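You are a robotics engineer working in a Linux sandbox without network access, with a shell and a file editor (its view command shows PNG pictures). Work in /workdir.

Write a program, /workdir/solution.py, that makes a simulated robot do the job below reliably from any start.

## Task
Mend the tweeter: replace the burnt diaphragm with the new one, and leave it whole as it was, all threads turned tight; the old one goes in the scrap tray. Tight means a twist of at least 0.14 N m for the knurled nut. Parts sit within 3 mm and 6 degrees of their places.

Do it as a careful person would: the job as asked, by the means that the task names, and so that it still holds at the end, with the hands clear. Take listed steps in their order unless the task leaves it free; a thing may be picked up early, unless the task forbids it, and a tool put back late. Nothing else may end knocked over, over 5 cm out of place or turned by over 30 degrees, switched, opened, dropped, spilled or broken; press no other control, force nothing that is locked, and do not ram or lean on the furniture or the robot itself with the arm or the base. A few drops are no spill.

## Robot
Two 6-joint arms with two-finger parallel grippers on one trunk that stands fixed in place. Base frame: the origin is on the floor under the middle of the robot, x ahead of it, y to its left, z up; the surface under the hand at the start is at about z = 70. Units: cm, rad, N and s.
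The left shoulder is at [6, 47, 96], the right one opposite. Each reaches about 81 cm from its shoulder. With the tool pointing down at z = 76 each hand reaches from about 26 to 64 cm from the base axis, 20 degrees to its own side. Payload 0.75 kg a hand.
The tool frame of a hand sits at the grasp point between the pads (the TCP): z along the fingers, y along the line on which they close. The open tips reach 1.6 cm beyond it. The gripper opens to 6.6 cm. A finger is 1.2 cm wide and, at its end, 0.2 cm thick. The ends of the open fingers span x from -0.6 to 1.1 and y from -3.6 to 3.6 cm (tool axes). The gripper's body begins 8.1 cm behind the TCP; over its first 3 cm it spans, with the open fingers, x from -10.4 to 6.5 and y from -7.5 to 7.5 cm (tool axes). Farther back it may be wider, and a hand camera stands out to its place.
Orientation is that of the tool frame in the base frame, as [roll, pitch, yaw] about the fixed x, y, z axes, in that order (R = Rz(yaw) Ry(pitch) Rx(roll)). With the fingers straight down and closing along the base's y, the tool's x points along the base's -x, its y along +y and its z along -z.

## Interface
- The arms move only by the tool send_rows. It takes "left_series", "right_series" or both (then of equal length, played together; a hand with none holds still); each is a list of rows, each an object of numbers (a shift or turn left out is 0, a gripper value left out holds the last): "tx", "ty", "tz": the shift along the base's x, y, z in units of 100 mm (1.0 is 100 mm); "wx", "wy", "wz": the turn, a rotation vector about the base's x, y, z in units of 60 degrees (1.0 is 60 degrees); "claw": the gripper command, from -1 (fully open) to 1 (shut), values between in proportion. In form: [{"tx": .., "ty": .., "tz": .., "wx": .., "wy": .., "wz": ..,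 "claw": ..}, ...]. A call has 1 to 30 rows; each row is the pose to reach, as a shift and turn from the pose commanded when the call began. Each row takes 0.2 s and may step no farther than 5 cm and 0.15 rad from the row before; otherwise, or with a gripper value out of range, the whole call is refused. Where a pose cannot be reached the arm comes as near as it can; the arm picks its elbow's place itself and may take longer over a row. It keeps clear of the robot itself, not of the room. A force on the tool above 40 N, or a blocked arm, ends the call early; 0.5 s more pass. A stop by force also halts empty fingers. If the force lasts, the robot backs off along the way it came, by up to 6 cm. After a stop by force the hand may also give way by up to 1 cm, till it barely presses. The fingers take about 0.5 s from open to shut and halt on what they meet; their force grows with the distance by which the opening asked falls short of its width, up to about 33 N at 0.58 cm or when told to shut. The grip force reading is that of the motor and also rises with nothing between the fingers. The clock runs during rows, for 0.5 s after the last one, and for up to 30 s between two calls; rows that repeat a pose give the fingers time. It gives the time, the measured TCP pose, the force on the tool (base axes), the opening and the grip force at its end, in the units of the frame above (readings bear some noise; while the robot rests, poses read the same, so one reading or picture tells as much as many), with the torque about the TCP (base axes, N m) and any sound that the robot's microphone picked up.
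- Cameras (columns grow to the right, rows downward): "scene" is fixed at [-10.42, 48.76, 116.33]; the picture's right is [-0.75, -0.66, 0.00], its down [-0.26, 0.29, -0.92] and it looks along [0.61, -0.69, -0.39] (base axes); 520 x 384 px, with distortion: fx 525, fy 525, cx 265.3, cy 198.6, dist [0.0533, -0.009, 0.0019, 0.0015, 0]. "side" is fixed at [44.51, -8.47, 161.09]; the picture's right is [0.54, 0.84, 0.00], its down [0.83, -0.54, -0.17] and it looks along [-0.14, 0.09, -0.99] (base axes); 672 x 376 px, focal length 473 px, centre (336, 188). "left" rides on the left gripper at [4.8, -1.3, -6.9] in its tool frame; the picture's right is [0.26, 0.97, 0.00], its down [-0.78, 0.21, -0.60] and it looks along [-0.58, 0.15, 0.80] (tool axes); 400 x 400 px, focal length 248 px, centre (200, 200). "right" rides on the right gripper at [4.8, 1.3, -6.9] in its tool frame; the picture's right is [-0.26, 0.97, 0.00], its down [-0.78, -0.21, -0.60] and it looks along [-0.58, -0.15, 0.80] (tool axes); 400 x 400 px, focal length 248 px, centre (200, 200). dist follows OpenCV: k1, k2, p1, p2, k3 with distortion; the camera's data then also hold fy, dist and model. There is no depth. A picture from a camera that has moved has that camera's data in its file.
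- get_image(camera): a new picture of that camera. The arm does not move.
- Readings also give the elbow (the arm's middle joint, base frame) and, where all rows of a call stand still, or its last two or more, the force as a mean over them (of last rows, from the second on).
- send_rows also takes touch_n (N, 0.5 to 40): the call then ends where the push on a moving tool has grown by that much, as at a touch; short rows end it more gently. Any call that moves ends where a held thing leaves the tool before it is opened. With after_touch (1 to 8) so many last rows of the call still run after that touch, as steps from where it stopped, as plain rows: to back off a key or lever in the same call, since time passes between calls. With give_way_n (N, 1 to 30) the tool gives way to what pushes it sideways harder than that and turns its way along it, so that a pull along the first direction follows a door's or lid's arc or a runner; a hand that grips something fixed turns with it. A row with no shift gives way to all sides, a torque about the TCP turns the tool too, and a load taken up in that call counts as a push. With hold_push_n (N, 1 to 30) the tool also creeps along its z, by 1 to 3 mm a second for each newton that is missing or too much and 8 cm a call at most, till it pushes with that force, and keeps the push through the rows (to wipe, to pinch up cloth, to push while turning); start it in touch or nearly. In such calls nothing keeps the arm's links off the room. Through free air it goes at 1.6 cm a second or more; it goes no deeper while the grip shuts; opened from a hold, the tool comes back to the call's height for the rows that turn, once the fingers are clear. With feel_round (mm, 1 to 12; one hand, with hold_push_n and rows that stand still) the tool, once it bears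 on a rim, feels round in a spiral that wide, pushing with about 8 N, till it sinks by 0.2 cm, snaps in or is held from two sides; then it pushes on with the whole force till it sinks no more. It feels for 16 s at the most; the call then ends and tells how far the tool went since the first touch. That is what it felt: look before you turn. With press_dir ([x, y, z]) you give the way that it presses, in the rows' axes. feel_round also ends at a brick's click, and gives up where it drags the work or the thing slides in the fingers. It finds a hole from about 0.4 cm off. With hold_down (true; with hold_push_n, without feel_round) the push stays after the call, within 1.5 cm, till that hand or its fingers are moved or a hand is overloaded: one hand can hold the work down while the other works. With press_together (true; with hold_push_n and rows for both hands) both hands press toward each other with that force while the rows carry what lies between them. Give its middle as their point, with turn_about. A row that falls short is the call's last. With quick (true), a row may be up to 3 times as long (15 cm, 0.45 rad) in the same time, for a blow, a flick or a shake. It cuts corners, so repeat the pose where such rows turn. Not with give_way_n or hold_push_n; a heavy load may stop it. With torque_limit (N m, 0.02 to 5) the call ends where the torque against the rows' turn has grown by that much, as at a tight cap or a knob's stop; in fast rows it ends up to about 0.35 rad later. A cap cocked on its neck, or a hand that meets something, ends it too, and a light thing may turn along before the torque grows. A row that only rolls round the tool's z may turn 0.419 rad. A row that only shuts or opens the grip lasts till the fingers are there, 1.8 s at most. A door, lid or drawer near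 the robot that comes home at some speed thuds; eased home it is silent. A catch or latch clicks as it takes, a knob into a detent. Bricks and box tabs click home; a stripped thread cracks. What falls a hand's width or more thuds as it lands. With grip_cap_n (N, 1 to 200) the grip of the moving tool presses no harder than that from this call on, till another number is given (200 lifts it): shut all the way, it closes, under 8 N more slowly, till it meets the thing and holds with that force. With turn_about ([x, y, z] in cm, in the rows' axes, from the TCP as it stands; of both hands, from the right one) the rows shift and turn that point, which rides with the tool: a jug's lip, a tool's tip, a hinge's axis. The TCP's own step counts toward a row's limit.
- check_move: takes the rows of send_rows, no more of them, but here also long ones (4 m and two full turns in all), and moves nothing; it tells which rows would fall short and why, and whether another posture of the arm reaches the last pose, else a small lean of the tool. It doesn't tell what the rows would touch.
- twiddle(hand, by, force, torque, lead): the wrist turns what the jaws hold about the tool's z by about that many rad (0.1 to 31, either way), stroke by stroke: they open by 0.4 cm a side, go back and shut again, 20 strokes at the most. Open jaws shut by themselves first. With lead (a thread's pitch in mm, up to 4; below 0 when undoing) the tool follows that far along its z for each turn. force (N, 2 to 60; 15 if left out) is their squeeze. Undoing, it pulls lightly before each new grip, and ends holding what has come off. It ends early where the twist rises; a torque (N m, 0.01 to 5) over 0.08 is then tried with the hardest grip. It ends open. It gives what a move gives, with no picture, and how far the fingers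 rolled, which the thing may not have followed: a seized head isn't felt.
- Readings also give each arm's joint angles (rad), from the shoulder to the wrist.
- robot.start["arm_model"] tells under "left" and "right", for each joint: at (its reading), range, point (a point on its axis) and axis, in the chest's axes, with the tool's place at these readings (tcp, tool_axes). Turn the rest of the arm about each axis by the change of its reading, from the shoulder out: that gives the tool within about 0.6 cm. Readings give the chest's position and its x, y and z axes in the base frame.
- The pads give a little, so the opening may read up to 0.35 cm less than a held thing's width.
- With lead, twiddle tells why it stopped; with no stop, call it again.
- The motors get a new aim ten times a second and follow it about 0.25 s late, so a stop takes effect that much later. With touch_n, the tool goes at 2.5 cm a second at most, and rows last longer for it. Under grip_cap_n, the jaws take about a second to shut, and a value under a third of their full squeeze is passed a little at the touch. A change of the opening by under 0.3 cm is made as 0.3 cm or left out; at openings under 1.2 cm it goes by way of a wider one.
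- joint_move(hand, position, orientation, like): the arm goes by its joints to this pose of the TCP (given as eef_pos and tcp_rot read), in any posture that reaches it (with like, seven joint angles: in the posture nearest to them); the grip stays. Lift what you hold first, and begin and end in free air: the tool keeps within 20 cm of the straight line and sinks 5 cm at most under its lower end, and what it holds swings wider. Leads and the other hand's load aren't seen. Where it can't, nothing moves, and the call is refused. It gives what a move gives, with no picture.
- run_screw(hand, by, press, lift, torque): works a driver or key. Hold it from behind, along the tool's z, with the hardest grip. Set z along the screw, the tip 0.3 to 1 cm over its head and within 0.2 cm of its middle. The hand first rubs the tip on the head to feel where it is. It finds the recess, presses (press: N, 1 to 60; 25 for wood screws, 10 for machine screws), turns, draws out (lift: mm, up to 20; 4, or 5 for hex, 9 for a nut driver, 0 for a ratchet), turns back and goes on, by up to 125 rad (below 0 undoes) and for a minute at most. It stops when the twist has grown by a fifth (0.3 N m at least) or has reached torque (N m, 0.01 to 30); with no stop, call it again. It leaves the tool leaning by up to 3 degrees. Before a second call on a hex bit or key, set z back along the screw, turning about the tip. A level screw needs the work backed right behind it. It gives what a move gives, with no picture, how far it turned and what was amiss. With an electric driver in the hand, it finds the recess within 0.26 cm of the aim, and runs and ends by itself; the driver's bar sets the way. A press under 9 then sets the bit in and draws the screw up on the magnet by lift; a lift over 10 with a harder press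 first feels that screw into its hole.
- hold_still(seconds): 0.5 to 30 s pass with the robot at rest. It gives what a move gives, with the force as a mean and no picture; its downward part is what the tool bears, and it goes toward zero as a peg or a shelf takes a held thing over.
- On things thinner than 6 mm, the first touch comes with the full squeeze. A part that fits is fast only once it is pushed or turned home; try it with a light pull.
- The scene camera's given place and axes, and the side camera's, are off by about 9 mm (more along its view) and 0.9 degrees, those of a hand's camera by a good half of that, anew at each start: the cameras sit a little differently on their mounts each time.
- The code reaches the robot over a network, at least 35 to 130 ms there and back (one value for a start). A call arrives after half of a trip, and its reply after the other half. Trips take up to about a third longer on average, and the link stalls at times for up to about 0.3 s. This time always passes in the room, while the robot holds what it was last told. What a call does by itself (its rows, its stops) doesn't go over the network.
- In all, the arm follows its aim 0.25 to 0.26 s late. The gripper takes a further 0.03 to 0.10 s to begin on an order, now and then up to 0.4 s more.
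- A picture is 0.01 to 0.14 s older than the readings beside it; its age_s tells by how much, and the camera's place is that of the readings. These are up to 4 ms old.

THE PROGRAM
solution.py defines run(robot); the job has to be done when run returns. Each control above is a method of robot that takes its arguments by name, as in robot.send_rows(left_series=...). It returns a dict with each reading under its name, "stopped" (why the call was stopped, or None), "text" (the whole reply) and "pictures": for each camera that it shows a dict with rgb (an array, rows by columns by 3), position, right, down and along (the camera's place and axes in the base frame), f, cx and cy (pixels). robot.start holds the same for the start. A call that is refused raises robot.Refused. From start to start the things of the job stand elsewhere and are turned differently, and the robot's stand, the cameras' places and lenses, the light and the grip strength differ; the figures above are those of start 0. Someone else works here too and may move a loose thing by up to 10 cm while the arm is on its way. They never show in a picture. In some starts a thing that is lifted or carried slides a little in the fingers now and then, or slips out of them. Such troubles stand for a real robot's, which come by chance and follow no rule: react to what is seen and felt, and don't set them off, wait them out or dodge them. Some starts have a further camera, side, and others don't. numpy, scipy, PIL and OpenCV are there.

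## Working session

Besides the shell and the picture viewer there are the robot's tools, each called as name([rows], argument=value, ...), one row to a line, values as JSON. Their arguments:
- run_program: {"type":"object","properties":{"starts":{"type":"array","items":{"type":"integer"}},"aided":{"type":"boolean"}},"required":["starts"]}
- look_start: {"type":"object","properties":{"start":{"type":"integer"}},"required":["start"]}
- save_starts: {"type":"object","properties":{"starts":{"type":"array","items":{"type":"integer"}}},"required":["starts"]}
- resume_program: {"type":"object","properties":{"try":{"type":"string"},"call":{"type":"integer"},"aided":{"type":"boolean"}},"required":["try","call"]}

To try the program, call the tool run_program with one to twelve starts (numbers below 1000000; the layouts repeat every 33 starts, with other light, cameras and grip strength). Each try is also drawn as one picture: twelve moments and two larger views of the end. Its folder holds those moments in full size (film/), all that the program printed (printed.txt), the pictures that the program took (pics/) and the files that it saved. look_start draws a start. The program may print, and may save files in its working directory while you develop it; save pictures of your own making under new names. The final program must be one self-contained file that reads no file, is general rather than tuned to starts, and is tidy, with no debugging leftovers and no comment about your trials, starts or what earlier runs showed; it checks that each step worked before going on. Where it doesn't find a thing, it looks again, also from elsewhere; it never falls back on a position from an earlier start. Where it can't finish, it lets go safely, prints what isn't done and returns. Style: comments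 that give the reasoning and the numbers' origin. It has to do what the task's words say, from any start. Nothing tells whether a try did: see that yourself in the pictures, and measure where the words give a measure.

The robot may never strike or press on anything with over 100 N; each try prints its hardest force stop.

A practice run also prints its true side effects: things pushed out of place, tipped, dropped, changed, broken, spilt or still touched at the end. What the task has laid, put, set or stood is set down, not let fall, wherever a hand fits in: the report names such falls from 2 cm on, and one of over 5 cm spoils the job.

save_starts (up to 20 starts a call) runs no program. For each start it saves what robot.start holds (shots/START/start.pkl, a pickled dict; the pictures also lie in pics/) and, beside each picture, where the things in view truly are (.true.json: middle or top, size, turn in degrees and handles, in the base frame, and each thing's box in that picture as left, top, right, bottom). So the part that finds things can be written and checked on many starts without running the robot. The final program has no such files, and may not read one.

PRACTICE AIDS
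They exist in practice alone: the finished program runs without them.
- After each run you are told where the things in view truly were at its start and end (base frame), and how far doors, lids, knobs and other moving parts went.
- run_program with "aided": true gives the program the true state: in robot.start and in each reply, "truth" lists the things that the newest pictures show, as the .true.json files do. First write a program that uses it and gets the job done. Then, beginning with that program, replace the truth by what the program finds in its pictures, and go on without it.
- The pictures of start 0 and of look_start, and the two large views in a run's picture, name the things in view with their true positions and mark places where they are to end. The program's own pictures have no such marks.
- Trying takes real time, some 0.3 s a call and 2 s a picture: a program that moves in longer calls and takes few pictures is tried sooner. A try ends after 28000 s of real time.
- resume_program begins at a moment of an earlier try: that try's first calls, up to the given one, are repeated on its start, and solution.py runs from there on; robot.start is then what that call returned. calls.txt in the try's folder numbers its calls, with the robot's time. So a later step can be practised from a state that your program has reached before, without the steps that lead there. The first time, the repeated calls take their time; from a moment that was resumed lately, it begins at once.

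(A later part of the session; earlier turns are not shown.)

```bash
cd /workdir && cat src/d_arm.py
```

```text
# ---------------------------------------------------------------- an arm

FULL_WIDTH = 6.6
LEAST_SLACK = 0.7      # cm short of full stretch, which leaves the elbow bent by 0.3 rad
SHOULDER, WRIST, ROLL = 1, [3, 4, 5], 5


def claw_for(width):
    return float(np.clip(1 - 2 * width / FULL_WIDTH, -1, 1))


class Arm:
    """One arm, moved by the true pose of its tool in the room.

    The readings are off by a steady error in each joint. Those errors, the robot's place
    in the room and the camera's seat on its mount are the state of a Kalman filter that
    each picture of the magnet improves. Friction leaves each joint a dead band; it is fed
    forward, and what is left is learned from the readings.
    """

    def __init__(self, robot, side):
        self.robot, self.side = robot, side
        self.sign = 1 if side == "left" else -1
        self.chain = Chain(robot.start, side)
        self.read(robot.start)
        self.command = self.chain.forward(self.q)
        self.aim = self.q.copy()
        # Joint errors, base shift and yaw, twist of the camera, lean of the arm's mount.
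        self.state = np.zeros(18)
        self.covariance = np.diag(np.r_[[0.035] * 6, 4.0, 4.0, 1.0, 0.06, [0.007] * 3, [0.4] * 3, 0.01, 0.01] ** 2)
        self.last_seen, self.fingers_seen = self.q.copy(), 0
        self.learned, self.kick = np.zeros((2, 6)), np.full(6, 0.005)
        s = -self.sign
        axes = np.array([[-0.256 * s, 0.967, 0], [-0.778, -0.207 * s, -0.597], [-0.578, -0.153 * s, 0.802]])
        self.nominal_mount = pose((4.8, 1.3 * s, -6.9), Rotation.from_matrix(axes.T).as_matrix())

    # ---- where the tool is

    def read(self, reply):
        """Joins the read angles and the read pose, whose angles scatter alike (0.6 mrad) and
        whose place scatters by 0.12 mm. The pose alone says little about a stretched elbow."""
        self.reply = reply
        q = np.array(reply[self.side + "_joint angles"])[self.chain.used]
        R = Rotation.from_euler("xyz", reply[self.side + "_tcp_rot"]).as_matrix()
        T, J = self.chain.forward(q, True)
        weight = np.repeat([1, 0.0006 / 0.012], 3)
        error = weight * np.r_[turn_vector(R @ T[:3, :3].T), reply[self.side + "_eef_pos"] - T[:3, 3]]
        J = J * weight[:, None]
        self.q = q + np.linalg.solve(J.T @ J + np.eye(6), J.T @ error)
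        self.width = float(reply[self.side + "_gripper_width"])

    def base(self, state=None):
        state = self.state if state is None else state
        return flat(*state[6:10]) @ turned(np.eye(4), (*state[16:], 0), self.chain.shoulder)

    def origin(self):
        """Where the robot stands in the room."""
        return self.state[6:9]

    def mount(self, state=None):
        state = self.state if state is None else state
        return twist(state[10:16]) @ self.nominal_mount

    def tool(self, state=None):
        state = self.state if state is None else state
        return self.base(state) @ self.chain.forward(self.q + state[:6])

    def camera(self, state=None):
        return self.tool(state) @ self.mount(state)

    def joints_for(self, T, near=None):
        near = self.q if near is None else near
        return self.chain.inverse(inv(self.base()) @ T, near + self.state[:6]) - self.state[:6]

    def slack(self, T):
        """How much farther the wrist could stretch at a pose, or at each of many."""
        wrist = T[..., :3, 3] - self.chain.hand * T[..., :3, 2]
        return self.chain.span - np.linalg.norm(wrist - apply(self.base(), self.chain.shoulder), axis=-1)

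    def roll_for(self, T):
        """How far the wrist is rolled, clockwise, at upright poses: it makes up the difference
        between the arm's heading and the tool's."""
        out = T[..., :2, 3] - apply(self.base(), self.chain.shoulder)[:2]
        return wrap(np.arctan2(out[..., 1], out[..., 0]) - np.arctan2(-T[..., 0, 1], T[..., 1, 1]))

    def within_reach(self, T, pivot=None):
        """Leans a pose, about its fingertips or a pivot, till the elbow stays a little bent."""
        pivot = apply(T, (0, 0, TIP)) if pivot is None else pivot
        axis = np.cross(pivot - apply(self.base(), self.chain.shoulder), UP)
        for _ in range(200):
            if self.slack(T) > LEAST_SLACK:
                break
            T = turned(T, 0.003 * axis / np.linalg.norm(axis), pivot)
        return T

    def jacobian(self, point):
        """How the joints turn the tool and shift one of its points, in the room."""
        T, J = self.chain.forward(self.q + self.state[:6], True)
        J[3:] += np.cross(J[:3].T, T[:3, :3] @ point).T
        R = self.base()[:3, :3]
        return np.vstack([R @ J[:3], R @ J[3:]])

    # ---- seeing

    def picture(self):
        picture = Picture(self.robot.get_image(camera=self.side)["pictures"][self.side])
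        picture.camera = self.camera()
        return picture

    def own_solids(self):
        return [apply(inv(self.mount()), solid) for solid in finger_solids(self.width)]

    def absorb(self, predict, fit_with, noise):
        """One step of the filter. predict gives a thing's pose in the camera's frame from a
        state; fit_with fits it to the picture from that pose and its covariance."""
        prior = predict(self.state)
        H = np.array([untwist(inv(prior) @ predict(self.state + 1e-5 * e)) / 1e-5 for e in np.eye(len(self.state))]).T
        S = H @ self.covariance @ H.T + noise
        fit = fit_with(prior, S)
        if fit is not None:
            gain = self.covariance @ H.T @ np.linalg.inv(S)
            self.state = self.state + gain @ untwist(inv(prior) @ fit.pose)
            self.covariance = self.covariance - gain @ (S - fit.covariance) @ gain.T
        return fit

    def see_fingers(self, picture):
        """Finds the camera's seat from the outlines of the fingers."""
        table = finger_edges(self.width)

        def fit_with(prior, S):
            fits = [picture.fit(lambda eye: table, prior, S, start=start, reaches=reaches)
                    for start, reaches in (
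                        (None, (4, 3, 2, 2)), (None, (25, 18, 12, 8, 5, 3, 2, 2)),
                        (picture.search(lambda eye: table, [prior], None, 30), (12, 8, 5, 3, 2, 2)))]
            best = max(fits, key=lambda fit: fit.share)
            return best if best.share > 0.7 else None

        fit = self.absorb(lambda state: inv(self.mount(state)), fit_with, spread(2e-4, 0.003))
        self.fingers_seen += fit is not None
        return fit

    def doubt_magnet(self):
        """Work on the tweeter may shift it by 1 mm and turn it by a degree between its cleats."""
        swing = 0.015 * np.array([-self.state[7], self.state[6], 0, 1])
        self.covariance[6:10, 6:10] += np.outer(swing, swing) + np.diag([0.08, 0.08, 0, 0]) ** 2

    def see_magnet(self, picture, solids):
        """Corrects the arm's place from the magnet's edges; solids (room) may hide them."""
        # The links sag a little differently in each posture.
        moved = min(np.abs(self.q - self.last_seen)[:5].max(), 0.5)
        self.covariance[:6, :6] += np.eye(6) * (0.0003 + 0.004 * moved) ** 2

        def hidden_at(T):
            return picture.mask(self.own_solids() + [apply(T, solid) for solid in solids])

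        def fit_with(prior, S):
            J = picture.trace(magnet_edges, prior, None)[3]
            if len(J) < 20:
                return None
            doubt = float(np.sqrt(np.einsum("pi,ij,pj->p", J, S, J).max()))
            start = prior
            if doubt > 2.5:
                starts = [prior @ flat(0, 0, z, yaw) for z in (0, -0.8, 0.8, -1.6, 1.6)
                          for yaw in (0, -0.04, 0.04, -0.08, 0.08)][:25 if doubt > 6 else 1]
                start = picture.search(magnet_edges, starts, picture.mask(self.own_solids()),
                                       2 * int(min(1.5 * doubt, 25)))
                start = picture.fit(magnet_edges, prior, S, hidden_at(start), start, (8, 6, 4)).pose
            fit = picture.fit(magnet_edges, prior, S, hidden_at(start), start, (4, 3, 2, 2))
            return fit if fit.share > 0.75 and fit.count >= 20 else None

        # The read pose itself scatters by about 0.25 mm and 0.5 mrad.
        fit = self.absorb(lambda state: inv(self.camera(state)), fit_with, spread(5e-4, 0.025))
        if fit is not None:
            self.last_seen = self.q.copy()
            picture.camera = inv(fit.pose)
        return fit

    # ---- moving

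    def band(self, q):
        """By how much each joint's command must lead it to turn it backward and forward.
        Measured with test moves; the shoulder's grows with the weight that it carries."""
        reach = np.linalg.norm((self.chain.forward(q)[:3, 3] - self.chain.shoulder)[:2])
        middle = np.array([0.5, -0.55 * reach, -4, 1, -1, 0])
        half = np.array([2.5, 9 + 0.245 * reach, 8, 3, 4, 3])
        return np.array([middle - half, middle + half]) / 1000 + self.learned

    def send(self, rows, end, **options):
        """Sends rows that end at a commanded pose. A stop leaves the command at a pose that
        no reading tells, so it is then set anew, to where the arm rests."""
        self.read(self.robot.send_rows(**{self.side + "_series": rows}, **options))
        self.command = end
        if not self.reply["stopped"]:
            return True
        self.reset_command(self.chain.forward(self.q + self.band(self.q).mean(axis=0)))
        return False

    def play(self, aims, claw=None, **options):
        """Sends joint aims as rows, adding rows where a step would be too long."""
        poses, last = [], self.command
        for aim in aims:
            T = self.chain.forward(aim)
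            step = untwist(inv(last) @ T)
            count = max(1, int(np.ceil(max(np.linalg.norm(step[:3]) / 0.145, np.linalg.norm(step[3:]) / 4.8))))
            poses += [between(last, T, k / count) for k in range(1, count + 1)]
            last = T
        for first in range(0, len(poses), 30):
            rows = []
            for T in poses[first:first + 30]:
                shift = (T[:3, 3] - self.command[:3, 3]) / 10
                spin = turn_vector(T[:3, :3] @ self.command[:3, :3].T) / (np.pi / 3)
                row = dict(zip(("tx", "ty", "tz", "wx", "wy", "wz"), map(float, np.r_[shift, spin])))
                if claw is not None:
                    row["claw"] = float(claw)
                rows.append(row)
            if not self.send(rows, T, **options):
                return False
        self.aim = np.array(aims[-1])
        return True

    def roll(self, *steps, pace=0.41, **options):
        """Works the wrist's roll and the jaws alone. Each step is an angle to roll to
        (clockwise from above, by pace a row) and an opening that the jaws take first."""
        rows, first = [], self.chain.clockwise * self.aim[ROLL]
        angle = first
        for goal, width in steps:
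            for at in np.linspace(angle, goal, int(np.ceil(abs(goal - angle) / pace)) + 1):
                spin = self.command[:3, 2] * (at - first) / (np.pi / 3)
                rows.append(dict(zip(("wx", "wy", "wz", "claw"), map(float, np.r_[spin, claw_for(width)]))))
            angle = goal
        self.aim[ROLL] = self.chain.clockwise * angle
        return self.send(rows, self.command @ pose(R=turn(UP * (angle - first))), **options)

    def rolled(self):
        return self.chain.clockwise * self.q[ROLL]

    def twist_felt(self):
        """The torque that resists a clockwise roll."""
        return -float(self.chain.forward(self.q)[:3, 2] @ self.reply[self.side + "_wrist_torque"])

    def reset_command(self, T):
        """Goes to a pose of the base frame by joint_move, which leaves the command known."""
        like = np.zeros(7)
        self.aim = self.chain.inverse(T, self.q)
        like[self.chain.used] = self.aim
        self.read(self.robot.joint_move(hand=self.side, position=T[:3, 3].tolist(), like=like.tolist(),
                                        orientation=Rotation.from_matrix(T[:3, :3]).as_euler("xyz").tolist()))
        self.command = T

    def follow(self, path, claw=None, free=True):
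        """Leads the joints along a path, each from the side of its band that it goes to."""
        before = self.q.copy()
        points = np.array([before] + list(path))
        way, aims = np.zeros(6), []
        for k in range(1, len(points)):
            # A joint turns round only for more than its stick-slip of some 2 mrad.
            ahead = points[min(k + 2, len(points) - 1)] - points[k - 1]
            way = np.where(np.abs(ahead) > 0.002, np.sign(ahead), way)
            band = self.band(points[k])
            aims.append(points[k] + band.mean(axis=0) + way * (band[1] - band[0]) / 2)
        if not self.play(aims + aims[-1:], claw):
            return False
        if free:
            for j in np.flatnonzero(way):
                miss = points[-1, j] - self.q[j]
                if way[j] * (self.q[j] - before[j]) > 0.003 or way[j] * miss > 0.003:
                    self.learned[int(way[j] > 0), j] += 0.5 * np.clip(miss, -0.015, 0.015)
                    self.learned[int(way[j] < 0), j] += 0.2 * np.clip(miss, -0.015, 0.015)
            self.learned = np.clip(self.learned, -0.025, 0.025)
        return True

    def route(self, goals, speed):
        """Joint angles along straight lines through these poses, by speed cm a row."""
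        path, start, q = [], self.tool(), self.q
        for goal in map(self.within_reach, goals):
            end = q
            for share in (0.5, 1):
                end = self.joints_for(between(start, goal, share), end)
            detour = np.eye(6)[ROLL] * (wrap(end[ROLL]) - end[ROLL])
            count = int(np.ceil(max(np.linalg.norm(goal[:3, 3] - start[:3, 3]) / speed,
                                    np.abs(end + detour - q).max() / 0.13, 1)))
            for share in np.arange(1, count + 1) / count:
                q = self.joints_for(self.within_reach(between(start, goal, share)), q)
                path.append(q + share * detour)
            # A repeated row keeps the lagging arm from cutting the corner.
            path.append(path[-1])
            start, q = goal, path[-1]
        return path[:-1]

    def sweep(self, start, goal):
        """Poses, about 1 cm or 0.15 rad apart, that the tool passes between two."""
        rolls = self.roll_for(np.array([start, goal]))
        detour = rolls[1] - rolls[0] - wrap(rolls[1] - rolls[0])
        count = int(max(np.linalg.norm((goal - start)[:3, 3]), abs(rolls[1] - rolls[0]) / 0.15)) + 2
        return [between(start, goal, share) @ flat(0, 0, 0, share * detour) for share in np.linspace(0, 1, count)]

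    def move(self, *goals, speed=2.5, claw=None, free=True):
        return self.follow(self.route(goals, speed), claw, free)

    def nudge(self, change):
        """Turns joints by a few mrad. A short kick breaks the static friction; after it each
        command rests in the middle of its band, where the joint doesn't creep."""
        band = self.band(self.q)
        half = (band[1] - band[0]) / 2
        goal, way = self.q + change, np.sign(change)
        rest = goal + band.mean(axis=0)
        self.play([rest + way * (half + self.kick), rest + way * half * 0.6])
        self.kick = np.clip(self.kick + 0.6 * way * (goal - self.q), -0.003, 0.012)

    def miss(self, goal, point, landing):
        """The turn and shift that a point of the tool lacks. With a landing height it is
        judged where the shoulder alone would bring it down to that height."""
        T = self.tool()
        at, wanted = apply(T, point), apply(goal, point)
        if landing is not None:
            arc = self.jacobian(point)[3:, SHOULDER]
            at[:2] += arc[:2] / arc[2] * (landing - at[2])
        return np.r_[turn_vector(goal[:3, :3] @ T[:3, :3].T), wanted - at]

    def settle(self, goal, point=(0, 0, TIP), side=0.07, height=0.15, yaw=0.03, landing=None, tries=16):
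        """Brings a point of the tool to its place at goal, within these bounds. The whole arm
        comes to some mm; the wrist, whose friction is least, does the rest."""
        point = np.array(point, float)
        goal = self.within_reach(goal, apply(goal, point))
        for _ in range(tries):
            miss = self.miss(goal, point, landing)
            off = np.linalg.norm(miss[3:5])
            if abs(miss[5]) > height or np.linalg.norm(miss[:2]) > 0.03 or off > 0.45:
                aside = self.miss(goal, point, None)[3:] - miss[3:]
                self.move(shifted(goal, -aside), speed=0.8)
            elif off > side or abs(miss[2]) > yaw:
                J = self.jacobian(point)[[2, 3, 4]][:, WRIST]
                change = np.zeros(6)
                change[WRIST] = np.linalg.solve(J, miss[[2, 3, 4]])
                least = np.array([0.6 * side / self.chain.hand] * 2 + [0.6 * yaw])
                change[WRIST] *= np.abs(change[WRIST]) > least
                self.nudge(change)
            else:
                return True
        return False

    def sink(self, depth, point=(0, 0, TIP)):
        """Lowers the tool by the shoulder alone, along an arc that miss() foresees."""
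        band = self.band(self.q)
        change = -depth / self.jacobian(np.array(point, float))[5, SHOULDER]
        first = self.q + band.mean(axis=0)
        first[SHOULDER] = self.q[SHOULDER] + band[1, SHOULDER]
        count = max(2, int(depth / 0.2))
        self.play([first + np.eye(6)[SHOULDER] * change * min(k / count, 1) for k in range(count + 2)])

    def rest(self, width=None):
        """Takes all push off the joints, so that the arm stays where it is; may set the opening."""
        rest = self.q + self.band(self.q).mean(axis=0)
        self.play([rest] * (1 if width is None else 3), None if width is None else claw_for(width))

    def land(self, goal):
        """Lowers what is held till it bears: the soft arm then stays above its aim, and
        pushes with some 15 N for each cm."""
        for depth in (0.25, 0.5, 0.75):
            self.move(raised(goal, -depth), speed=0.3, free=False)
            if self.tool()[2, 3] > goal[2, 3] - depth + 0.22:
                return
```

```bash
cd /workdir && cat src/e_room.py
```

```text
# ---------------------------------------------------------------- the things and the room

class Kind:
    """The shape of a thing, with its frame in the middle of its foot, and how it is held."""

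    def __init__(self, half, corner, height, edges, colour, dome=0.0, hold=0.0):
        self.half, self.corner, self.height = np.array(half), corner, height
        self.edges, self.colour, self.top = edges, colour, height + dome
        self.round = half[0] == half[1]
        self.outline = rounded(half, corner, 0.5)[0] if not self.round else circle(corner, 16)[0]
        self.solids = [prism(self.outline, 0.0, height)]
        self.foot = lifted(np.r_[self.outline, 0.5 * self.outline[::3], [(0, 0)]], 0.0)
        if dome:
            self.solids.append(np.r_[lifted(circle(1.9, 12)[0], height), lifted(circle(0.9, 12)[0], self.top)])
        self.hold = hold                    # the fingertips' height above its foot
        self.width = 2 * half[0]
        self.opening = self.width + 1.15    # the arm comes down within 3 mm of its aim
        self.grasps, self.costs = map(np.array, zip(*self.ways_to_hold()))

    def ways_to_hold(self):
        """Tool poses in its frame, with a cost for each. A flat part is held across its
        width, its middle at the middle of the pads; a lean about the line on which they close
        gains reach and leaves them flat on its sides."""
        tips = UP * self.hold
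        if self.round:
            return [(downward(tips + UP * TIP, yaw), 0.0) for yaw in np.arange(12) * np.pi / 6]
        return [(turned(downward(tips + UP * TIP, yaw) @ pose((-0.3, 0, 0)), (lean, 0, 0), tips), 15 * abs(lean))
                for yaw in (np.pi / 2, -np.pi / 2) for lean in (0, 0.08, -0.08, 0.16, -0.16, 0.26, -0.26, 0.36, -0.36)]


NUT = Kind((NUT_RADIUS, NUT_RADIUS), NUT_RADIUS, NUT_HEIGHT, nut_edges, like_brass, hold=0.35)
COVER = Kind(PART_HALF, PART_CORNER, COVER_HEIGHT, cover_edges, like_black, hold=0.45)
NEW = Kind(PART_HALF, PART_CORNER, FLANGE, diaphragm_edges, like_red, dome=0.8, hold=0.2)
BURNT = Kind(PART_HALF, PART_CORNER, FLANGE, diaphragm_edges, like_brown, dome=0.8, hold=0.2)
TRAY = Kind(TRAY_HALF, TRAY_CORNER, TRAY_HEIGHT, tray_edges, like_yellow)

STUDS, ASIDE, IN_TRAY, HELD = "on the studs", "aside", "in the tray", "in the hand"


class Thing:
    def __init__(self, name, kind, seat=None, place=ASIDE):
        self.name, self.kind, self.seat, self.place = name, kind, seat, place
        self.rest = seat if place == STUDS else None    # its pose when no hand has it
        self.arm = self.grasp = self.grip = None        # else the arm, the grasp, its pose in the tool
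        self.last = np.eye(4)                           # where it was before it was lost

    @property
    def pose(self):
        return self.arm.tool() @ self.grip if self.place == HELD else self.rest

    def lies(self, T, place):
        self.rest, self.place, self.arm, self.grip = T, place, None, None

    def lose(self):
        self.last = self.last if self.pose is None else self.pose
        self.lies(None, ASIDE)

    def is_seated(self):
        """Within the task's 3 mm and 6 degrees of its place on the studs."""
        return (self.place == STUDS and np.abs((self.rest - self.seat)[:3, 3]).max() < 0.3
                and (self.kind.round or abs(wrap(yaw_of(self.rest), np.pi)) < 0.1))


def on_board(x, y):
    return (x > BOARD_FRONT) & (np.abs(y) < BOARD_SIDE)


class Room:
    """What stands where, and what follows from that for seeing and for moving."""

    def __init__(self):
        self.tray = Thing("scrap tray", TRAY)
        self.new = Thing("new diaphragm", NEW, flat(0, 0, STEEL_TOP))
        self.burnt = Thing("burnt diaphragm", BURNT, flat(0, 0, STEEL_TOP), STUDS)
        self.cover = Thing("cover", COVER, flat(0, 0, STEEL_TOP + FLANGE), STUDS)
        self.nuts = [Thing(name, NUT, flat(0, y, STEEL_TOP + FLANGE + COVER_HEIGHT), STUDS)
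                     for name, y in (("right nut", -STUD_Y), ("left nut", STUD_Y))]
        self.things = [self.tray, self.new, self.burnt, self.cover] + self.nuts
        self.taken = []     # spots where something unseen was in the way

    def known(self, skip=()):
        return [thing for thing in self.things if thing.pose is not None and thing not in skip]

    def solids(self, skip=(), above=-np.inf, magnet=True):
        """Convex pieces of all that reaches above a height, and so may hide what lies there."""
        solids = [prism(circle(STUD_RADIUS + 0.05, 8, (0, y))[0], STEEL_TOP, STUD_TOP) for y in (-STUD_Y, STUD_Y)]
        if magnet:
            solids += [prism(circle(MAGNET_RADIUS, 24)[0], PLATE_TOP, STEEL_TOP),
                       prism(rounded((CLEAT_HALF, CLEAT_HALF), 2.5, 1.0)[0], 0.0, CLEAT_TOP)]
        solids += [apply(thing.pose, solid) for thing in self.known(skip) for solid in thing.kind.solids]
        return [np.c_[solid[:, :2], np.maximum(solid[:, 2], above)] for solid in solids
                if solid[:, 2].max() > above + 0.2]

    def gap(self, points, base, skip=(), tweeter=True):
        """The least distance from each set of points to anything in the room."""
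        x, z = points[..., 0], points[..., 2]
        gap = (LEAFLET_FOOT + LEAFLET_LEAN * z - x) / np.hypot(1, LEAFLET_LEAN) - 0.5
        # The robot's own platform ends at x = 18.4 and z = 83.5 of its frame.
        gap = np.minimum(gap, np.maximum(x - base[0] - 18.4, z - base[2] - 83.5) - 0.5)
        boxes = [(thing.pose, thing.kind.half, thing.kind.corner, thing.kind.top)
                 for thing in self.known(skip) if thing.place != HELD and (tweeter or thing.place != STUDS)]
        if tweeter:
            boxes += [(np.eye(4), (CLEAT_HALF, CLEAT_HALF), 2.5, CLEAT_TOP),
                      (np.eye(4), (MAGNET_RADIUS, MAGNET_RADIUS), MAGNET_RADIUS, STEEL_TOP),
                      (np.eye(4), (STUD_RADIUS, STUD_Y + STUD_RADIUS), 0.0, STUD_TOP)]
        for T, half, corner, top in boxes:
            local = apply(inv(T), points)
            gap = np.minimum(gap, np.maximum(outside(local, half, corner), local[..., 2] - top))
        return gap.min(axis=-1)

    def is_at(self, thing, place):
        if place == STUDS:
            return thing.is_seated()
        if place == IN_TRAY and thing.place != HELD:
            foot = apply(inv(self.tray.pose) @ thing.pose, thing.kind.foot)
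            return outside(foot, TRAY_HALF, TRAY_CORNER).max() < 0.2 and foot[:, 2].max() < 2 * TRAY_FLOOR + 0.4
        return thing.place in (ASIDE, IN_TRAY)

    def lying_at(self, thing, x, y, yaw):
        """The pose and kind of place of a thing that lies there: in the tray, on the board
        or on the table."""
        if thing is not self.tray and self.tray.pose is not None:
            if outside(apply(inv(self.tray.pose), (x, y, 0)), TRAY_HALF, TRAY_CORNER) < 0:
                return flat(x, y, TRAY_FLOOR, yaw), IN_TRAY
        return flat(x, y, 0.0 if on_board(x, y) else -BOARD_HEIGHT, yaw), ASIDE

    def strain(self, arm, thing, poses, place):
        """A cost for holding a thing at each pose with each of its grasps: infinite where the
        arm can't, else rising as its reach, its wrist's range or the room runs short."""
        tools = np.asarray(poses)[None] @ thing.kind.grasps[:, None]
        slack = arm.slack(tools)
        points = hand_points(thing.kind.opening) @ tools[..., :3, :3].swapaxes(-1, -2) + tools[..., None, :3, 3]
        gap = self.gap(points, arm.origin(), [thing, self.tray] if place == IN_TRAY else [thing], place != STUDS)
        roll = np.abs(arm.roll_for(tools))
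        cost = (thing.kind.costs[:, None] + 0.8 * np.maximum(3 - slack, 0) ** 2 + 4 * np.maximum(1.2 - gap, 0) ** 2
                + 0.1 * roll ** 2)
        # A lean of 5 degrees, which the pads and the soft wrist still bear, gains the last 1.8 cm.
        return np.where((slack > LEAST_SLACK - 1.8) & (gap > 0.0) & (roll < 2.85), cost, np.inf)

    def free_spots(self, thing, base):
        """Poses on the bare board, and a cost for each: near the tweeter is best, with room
        for fingers round the neighbours."""
        yaws = [0.0] if thing.kind.round else np.arange(12) * np.pi / 6
        poses = np.array([flat(x, y, 0, yaw) for x in np.arange(BOARD_FRONT, LEAFLET_FOOT, 0.8)
                          for y in np.arange(-BOARD_SIDE, BOARD_SIDE, 1.0) for yaw in yaws])
        points = thing.kind.foot @ poses[:, :3, :3].swapaxes(1, 2) + poses[:, None, :3, 3]
        rim = np.minimum(points[..., 0] - BOARD_FRONT, BOARD_SIDE - np.abs(points[..., 1])).min(axis=1)
        gap = self.gap(points, base, [thing])
        cost = 0.1 * np.linalg.norm(poses[:, :2, 3], axis=1) + np.maximum(2.5 - gap, 0) ** 2 + np.maximum(1.5 - rim, 0) ** 2
        free = (gap > 0.85) & (rim > 0.3)
        for spot in self.taken:
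            cost += 10 * np.maximum(10 - np.linalg.norm(poses[:, :2, 3] - spot, axis=1), 0)
        return poses[free], cost[free]

    def targets(self, thing, place):
        """The poses that a thing may take in the tray or on the studs."""
        if place == IN_TRAY:
            return [self.tray.pose @ flat(0, 0, TRAY_FLOOR, yaw) for yaw in np.arange(4) * np.pi / 2]
        # The cover goes back the way round that it was; the diaphragm's ends are alike.
        turns = 12 if thing.kind.round else 1 if thing is self.cover else 2
        return [thing.seat @ flat(0, 0, 0, yaw) for yaw in np.arange(turns) * 2 * np.pi / turns]

    def plan(self, arms, thing, place):
        """The arm, grasp, target and kind of place for a thing's next move. Where no arm
        reaches both ends well, it is first laid on a spot that both arms reach."""
        def strains(poses, at):
            return np.array([self.strain(arm, thing, poses, at) for arm in arms])

        relay = 3.0
        taking = strains([thing.pose], thing.place)
        if thing.place == HELD:
            taking[:] = np.inf
            taking[arms.index(thing.arm), thing.grasp] = 0
        final = STUDS if place == ASIDE else place
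        targets = self.targets(thing, final)
        ending = strains(targets, final)
        ways = [] if place == ASIDE else [(taking + ending, targets, final)]
        if place == ASIDE or ways[0][0].min() > relay:
            spots, cost = self.free_spots(thing, arms[0].origin())
            if len(spots):
                there = strains(spots, ASIDE)
                onward = (there + ending.min(axis=2, keepdims=True)).min(axis=(0, 1))
                if place == ASIDE and min(arm.slack(downward(UP * 6, 0)) for arm in arms) < 2:
                    # One arm barely reaches the tweeter: keep the strip that both reach free.
                    shared = np.min([arm.slack(spots @ downward(UP * 2, 0)) for arm in arms], axis=0)
                    cost = cost + 1.5 * np.clip(shared + 4, 0, 4)
                ways.append((taking + there + onward + cost + relay, spots, ASIDE))
        total, poses, at = min(ways, key=lambda way: way[0].min(), default=(np.array(np.inf), None, None))
        if not np.isfinite(total.min()):
            raise Trouble(f"no hand can bring the {thing.name} {place}")
        a, g, p = np.unravel_index(total.argmin(), total.shape)
        return arms[a], g, poses[p], at
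```

```bash
cd /workdir && sed -n 1,330p src/f_job.py
```

```text
# ---------------------------------------------------------------- the job

BOARD_Z = 71.2         # the board lies on a table at about 70; the pictures refine this
STROKE = 2.85          # rad to either side; the wrist's range is 3.05
NUT_FREE = 0.45        # cm that a nut climbs, in about six turns, before it comes off
SHUT = 0.0
TIGHT = 0.14           # N m, from the task


class Job:
    def __init__(self, robot):
        self.arms = [Arm(robot, "right"), Arm(robot, "left")]
        self.room = Room()
        self.working = None

    # ---- seeing

    def look(self, arm):
        picture = arm.picture()
        if arm.fingers_seen < 2 and not self.held_by(arm) and arm.see_fingers(picture):
            picture.camera = arm.camera()
        # From low down and far aside the magnet shows only as a corner, which misleads.
        x, y, z = arm.tool()[:3, 3]
        picture.magnet = arm.see_magnet(picture, self.room.solids(magnet=False)) if np.hypot(x, y) < z + 2 else None
        return picture

    def hidden(self, arm, picture, skip, height):
        solids = [apply(inv(picture.camera), solid) for solid in self.room.solids(skip, height)]
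        return picture.mask(arm.own_solids() + solids)

    def measure(self, arm, picture, thing, expected, doubt, turns=(0.0,), span=0.0, shown=0.3, met=0.7):
        """Fits a thing near an expected pose and gives its pose in the room. None unless so
        large a share of its outline is shown, and so large a share of that is met."""
        kind = thing.kind
        prior = inv(picture.camera) @ expected
        if prior[2, 3] < 3:
            return None
        inside = self.room.lying_at(thing, *expected[:2, 3], 0.0)[1] == IN_TRAY
        hidden = self.hidden(arm, picture, [thing] + [self.room.tray] * inside, expected[2, 3] + kind.height)
        fits = [picture.fit(kind.edges, prior, doubt, hidden, None, (5, 4, 3, 2, 2))]
        if span and fits[0].share < 0.8:
            start = picture.search(kind.edges, [prior @ flat(0, 0, 0, yaw) for yaw in turns], hidden,
                                   2 * int(span * picture.f / prior[2, 3] / 2 + 1))
            fits.append(picture.fit(kind.edges, prior, doubt, hidden, start, (6, 4, 3, 2, 2)))
        fit = max(fits, key=lambda fit: fit.share * fit.count)
        if fit.share < met or fit.count < shown * len(kind.edges(inv(prior)[:3, 3])):
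            return None
        return picture.camera @ fit.pose

    def measure_lying(self, arm, picture, thing, expected, **shares):
        """The height is measured too, since the arm knows its own only to some 3 mm away
        from the magnet."""
        doubt = spread((0.01, 0.01, 0.002 if thing.kind.round else 0.2), (1, 1, 0.2))
        turns = (0.0,) if thing.kind.round else (0, 0.12, -0.12)
        T = self.measure(arm, picture, thing, expected, doubt, turns, 1.2, **shares)
        return None if T is None else flat(*T[:3, 3], yaw_of(T))

    def see_lying(self, arm, picture, thing, **shares):
        """Measures a thing that lies about where it was last seen."""
        T = self.measure_lying(arm, picture, thing, thing.pose, **shares)
        if T is None:
            raise Lost(thing, "is not where it was")
        thing.rest = T

    def held_by(self, arm):
        return [thing for thing in self.room.things if thing.arm is arm]

    def feel_held(self, thing):
        if thing.arm.width < thing.kind.width - 0.7:
            raise Lost(thing, "has slipped out of the fingers")

    def see_held(self, thing):
        """Measures how a thing sits in the fingers. They centre it; it may slide between them
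        and swing about the line on which they close."""
        arm = thing.arm
        self.feel_held(thing)
        picture = self.look(arm)
        R = np.kron(np.eye(2), thing.grip[:3, :3])
        doubt = R.T @ spread((0.01, 0.05, 0.002 if thing.kind.round else 0.03), (0.3, 0.06, 0.15)) @ R
        T = self.measure(arm, picture, thing, picture.camera @ inv(arm.mount()) @ thing.grip, doubt, span=0.8)
        if T is not None:
            thing.grip = arm.mount() @ inv(picture.camera) @ T
        return T is not None

    # ---- searching

    def overview(self, arm):
        return self.view(arm, (-3, 8 * arm.sign, 0), 32, -0.25 * arm.sign, FULL_WIDTH)

    def locate(self, arm):
        """Finds the tweeter from high above the table. Till then the room's frame is the base's."""
        self.take_turn(arm)
        for x, y, yaw in ((29, 6, -0.25), (34, 0, -0.25), (27, 14, 0.0), (36, 12, 0.2), (26, -4, -0.5)):
            at = (x, y * arm.sign, BOARD_Z + 28)
            for width in (2.6, FULL_WIDTH):
                arm.move(turned(downward(at, yaw * arm.sign), (0, -0.17, 0), at), speed=3.5, claw=claw_for(width))
                picture = arm.picture()
                arm.see_fingers(picture)
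            picture.camera = arm.camera()
            top = TopView(picture, picture.mask(arm.own_solids()), (20, 58), (-28, 28), BOARD_Z + 2)
            state, covariance = arm.state.copy(), arm.covariance.copy()
            for spot in top.spots((PLATE_HALF, PLATE_HALF), 1.0, like_tweeter, top.seen):
                for turn_by in (0.0, 0.2, -0.2):
                    arm.state[6:10] = *-turn(UP * turn_by) @ (*spot[:2], BOARD_Z), turn_by
                    fit = arm.see_magnet(picture, self.room.solids(magnet=False))
                    if fit is not None and fit.share > 0.85:
                        break
                    arm.state, arm.covariance = state.copy(), covariance.copy()
                else:
                    continue
                # A drawing in the leaflet could pass in one picture, but not in two.
                if self.overview(arm).magnet is not None:
                    return
                arm.state, arm.covariance = state, covariance
                break
        raise Trouble("the tweeter can't be found")

    def spots(self, arm, picture, thing):
        """The poses and places where a picture shows a thing's colour and outline."""
        kind, room = thing.kind, self.room
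        # Brass and the tray are much the same colour; any other part may be seen in the tray.
        skip = [thing] if kind is NUT else [thing, room.tray]
        top = TopView(picture, self.hidden(arm, picture, skip, 0.0), (BOARD_FRONT - 6, LEAFLET_FOOT),
                      (-BOARD_SIDE - 6, BOARD_SIDE + 6), kind.height)
        spots = top.spots(kind.half, kind.corner, kind.colour, on_board(top.grid[..., 0], top.grid[..., 1]))
        # Its two ends look alike: take it to have turned as little as may be.
        before = yaw_of(thing.last)
        return [room.lying_at(thing, x, y, before + wrap(yaw - before, np.pi)) for x, y, yaw in spots]

    def pick_out(self, arm, picture, thing):
        """Takes the first spot in a picture whose edges are the thing's too. True if there is one."""
        for guess, place in self.spots(arm, picture, thing):
            T = self.measure_lying(arm, picture, thing, guess, shown=0.65, met=0.75)
            if T is not None:
                thing.lies(T, place)
                return True
        return False

    def see_from_above(self, thing):
        point = thing.pose[:3, 3]
        arm = self.nearest_arm(point)
        self.see_lying(arm, self.view(arm, point, 16, 0.0, FULL_WIDTH), thing)

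    def nearest_arm(self, point):
        return max(self.arms, key=lambda arm: arm.slack(downward(point, 0)))

    def find(self, thing):
        """Searches for a thing: where it was last, from high up, and then all over the board."""
        last = thing.last[:3, 3]
        if thing.seat is not None and last[2] > STEEL_TOP / 2 and np.hypot(*last[:2]) < 2 * MAGNET_RADIUS:
            arm = self.nearest_arm(thing.seat[:3, 3])
            picture = self.view(arm, thing.seat[:3, 3], 10, 0.0, FULL_WIDTH)
            for rise in (0.0, NUT_FREE):
                seat = raised(thing.seat, rise)
                T = self.measure(arm, picture, thing, seat, spread(0.02, (0.1, 0.1, 0.15)), met=0.75)
                if T is not None:
                    thing.lies(flat(*T[:3, 3], yaw_of(T)), STUDS)
                    return
        points = [(x, y, 0) for x in (-9, 1) for y in (-20, -10, 0, 10, 20) if (x, y) != (1, 0)]
        points.sort(key=lambda point: np.linalg.norm(point - last))
        views = [((np.clip(last[0], BOARD_FRONT, 2), last[1], 0), 20, 0.0)]
        views += [((-3, 8 * sign, 0), 32, -0.25 * sign) for sign in ((1, -1) if last[1] > 0 else (-1, 1))]
        views += [(point, 14, yaw) for yaw in (0.0, 0.6) for point in points]
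        for point, height, yaw in views:
            arm = self.nearest_arm(point)
            if self.pick_out(arm, self.view(arm, point, height, yaw, FULL_WIDTH), thing):
                return
        raise Trouble(f"the {thing.name} can't be found")

    def survey(self):
        """Learns each arm's errors from views of the magnet, and finds the tray and the new part."""
        for arm in self.arms:
            arm.reset_command(self.home(arm))
        for arm in self.arms:
            self.locate(arm)
            views = ((14, 0.0, 3.3), (8, 1.2 * arm.sign, FULL_WIDTH), (8, -0.9 * arm.sign, 5.9))
            if not any([self.view(arm, (0, 0, 4), *view).magnet for view in views]):
                raise Trouble("the tweeter doesn't look from near as it did from above")
            picture = self.overview(arm)
            for thing in (self.room.tray, self.room.new):
                if thing.pose is None:
                    self.pick_out(arm, picture, thing)

    # ---- moving

    def home(self, arm):
        return downward((30, 30 * arm.sign, BOARD_Z + 26), 0)

    def take_turn(self, arm):
        """Only one hand is over the board at a time."""
        if self.working not in (None, arm):
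            self.travel(self.working, self.working.base() @ self.home(self.working))
        self.working = arm

    def back_off(self):
        """Lifts the working hand straight up from among things that may have shifted."""
        arm = self.working
        if arm is not None and arm.tool()[2, 3] < STUD_TOP + 3:
            arm.move(raised(arm.tool(), 3), speed=0.8)

    def travel(self, arm, goal, width=None):
        """Goes to a pose by the lowest way that clears everything; an empty hand may set its opening."""
        start, goal = arm.tool(), arm.within_reach(goal)
        held = self.held_by(arm)
        width = None if held else width
        points = hand_points(max(arm.width, width or 0))
        for thing in held:
            points = np.r_[points, apply(thing.grip, thing.kind.foot)]
        # Anything loose may have been moved into a longer way; the tray is the tallest.
        floor = TRAY_HEIGHT + 0.6 if np.linalg.norm((goal - start)[:2, 3]) > 3 else -np.inf
        for height in np.arange(min(start[2, 3], goal[2, 3], 31), 32, 0.5):
            first, last = (arm.within_reach(raised(T, max(height - T[2, 3], 0))) for T in (start, goal))
            way = np.array([apply(T, points) for T in arm.sweep(first, last)])
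            if way[..., 2].min() > floor and self.room.gap(way, arm.origin()).min() > 0.8:
                break
        goals = [T for T, other in ((first, start), (last, goal)) if T[2, 3] - other[2, 3] > 0.2] + [goal]
        arm.move(*goals, speed=1.5 if held else 3.5, claw=None if width is None else claw_for(width))
        for thing in held:
            self.feel_held(thing)

    def view(self, arm, point, height, yaw, width=None):
        """Looks at a point from a height above it."""
        self.take_turn(arm)
        point = np.array(point, float)
        # The fingers leave the upper half of the picture free; its middle looks 15 degrees ahead.
        T = downward(point + UP * height, yaw) @ pose((0.27 * (height + 6.9) - 4.8, 0, 0))
        self.travel(arm, arm.within_reach(T, point), width)
        return self.look(arm)

    # ---- taking things

    def approach(self, arm, thing, grasp):
        """Brings the open fingers round a thing, looking on the way. False if it has moved
        so far that the grasp must be planned anew."""
        self.take_turn(arm)
        planned = thing.pose
        top = STUD_TOP - planned[2, 3] if thing.place == STUDS else thing.kind.top
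        clear = top + 0.9 - thing.kind.hold
        for _ in range(3):
            aimed = thing.pose
            self.travel(arm, raised(aimed @ grasp, clear), thing.kind.opening)
            picture = self.look(arm)
            if thing.place == STUDS:
                break
            self.see_lying(arm, picture, thing)
            if np.abs(untwist(inv(planned) @ thing.pose) * [0, 0, 5, 1, 1, 0]).max() > 1.0:
                return False
            if np.linalg.norm((thing.pose - aimed)[:2, 3]) < 0.4:
                break
        goal = thing.pose @ grasp
        arm.settle(raised(goal, clear), side=0.2, height=0.4, yaw=0.05)
        arm.move(goal, speed=0.8)
        arm.settle(goal, side=0.15, height=0.15, yaw=0.04)
        picture = self.look(arm)
        if thing.place != STUDS:
            self.see_lying(arm, picture, thing)
        arm.settle(thing.pose @ grasp, side=0.08 if thing.kind.round else 0.15, height=0.15, yaw=0.04)
        return True

    def grip(self, arm, thing):
        arm.rest(SHUT)
        if abs(arm.width - thing.kind.width + 0.15) > 0.35:
            arm.rest(thing.kind.opening)
            raise Lost(thing, "is not between the fingers")

    def take(self, arm, thing, grasp):
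        """Grips a thing, or unscrews it, and lifts it straight up till it is clear."""
        on_studs = thing.place == STUDS
        if thing.kind is NUT and on_studs:
            self.unscrew(arm, thing)
        else:
            self.grip(arm, thing)
        if on_studs:
            for each in self.arms:
                each.doubt_magnet()
        if thing.kind is NUT:
            # A nut is round, so its frame may be taken to have turned with the hand.
            thing.rest = flat(*thing.rest[:3, 3], yaw_of(arm.tool() @ inv(NUT.grasps[grasp])))
        clear = STUD_TOP + 0.8 - thing.pose[2, 3] if on_studs else 1.2
        thing.grip = inv(arm.tool()) @ thing.pose
        thing.grip[1, 3] = 0
        thing.arm, thing.grasp, thing.place = arm, grasp, HELD
        arm.move(raised(arm.tool(), clear), speed=0.4, free=False)
        self.see_held(thing)

    # ---- leaving things

    def lower(self, thing, target, end, speed):
        """Lowers what is held to a height over a pose by steps, so that whatever it meets gets
        only a light push. False if it is held up on the way."""
        for _ in range(8):
            before = thing.pose[2, 3] - target[2, 3]
            aim = before - 1.0 if before > end + 1.3 else end
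            thing.arm.move(raised(target, aim) @ inv(thing.grip), speed=speed, free=False)
            self.feel_held(thing)
            if aim == end:
                return True
            if thing.pose[2, 3] - target[2, 3] > before - 0.3:
                break
        return False

    def release(self, thing, T, place):
        """Lets go, rises clear of the thing and sees that it lies as meant."""
        arm = thing.arm
        arm.rest(thing.kind.opening)
        thing.lies(T, place)
        clear = STUD_TOP + 0.9 - T[2, 3] if place == STUDS else 3.0 if place == IN_TRAY else thing.kind.top + 0.8
        arm.move(raised(arm.tool(), clear), speed=0.8)
        self.see_lying(arm, self.look(arm), thing)

    def set_down(self, thing, target, place):
        """Sets a thing down on the board or in the tray, unless something is in the way."""
        arm = thing.arm
        above = raised(target, TRAY_HEIGHT + 0.7)
        self.travel(arm, above @ inv(thing.grip))
        self.see_held(thing)
        arm.settle(above @ inv(thing.grip), side=0.3, height=0.5, yaw=0.05, tries=6)
        if self.lower(thing, target, 0.5, 0.6):
            arm.land(target @ inv(thing.grip))
            self.feel_held(thing)
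            # The lowest thing that could lie in the way is 0.9 cm high.
            if thing.pose[2, 3] < target[2, 3] + 0.7:
                return self.release(thing, flat(*thing.pose[:2, 3], target[2, 3], yaw_of(thing.pose)), place)
        if place == IN_TRAY:
            raise Lost(self.room.tray, "is not under the hand")
        print(f"Something lies where the {thing.name} was to go.")
        self.room.taken.append(target[:2, 3])
        self.back_off()
```

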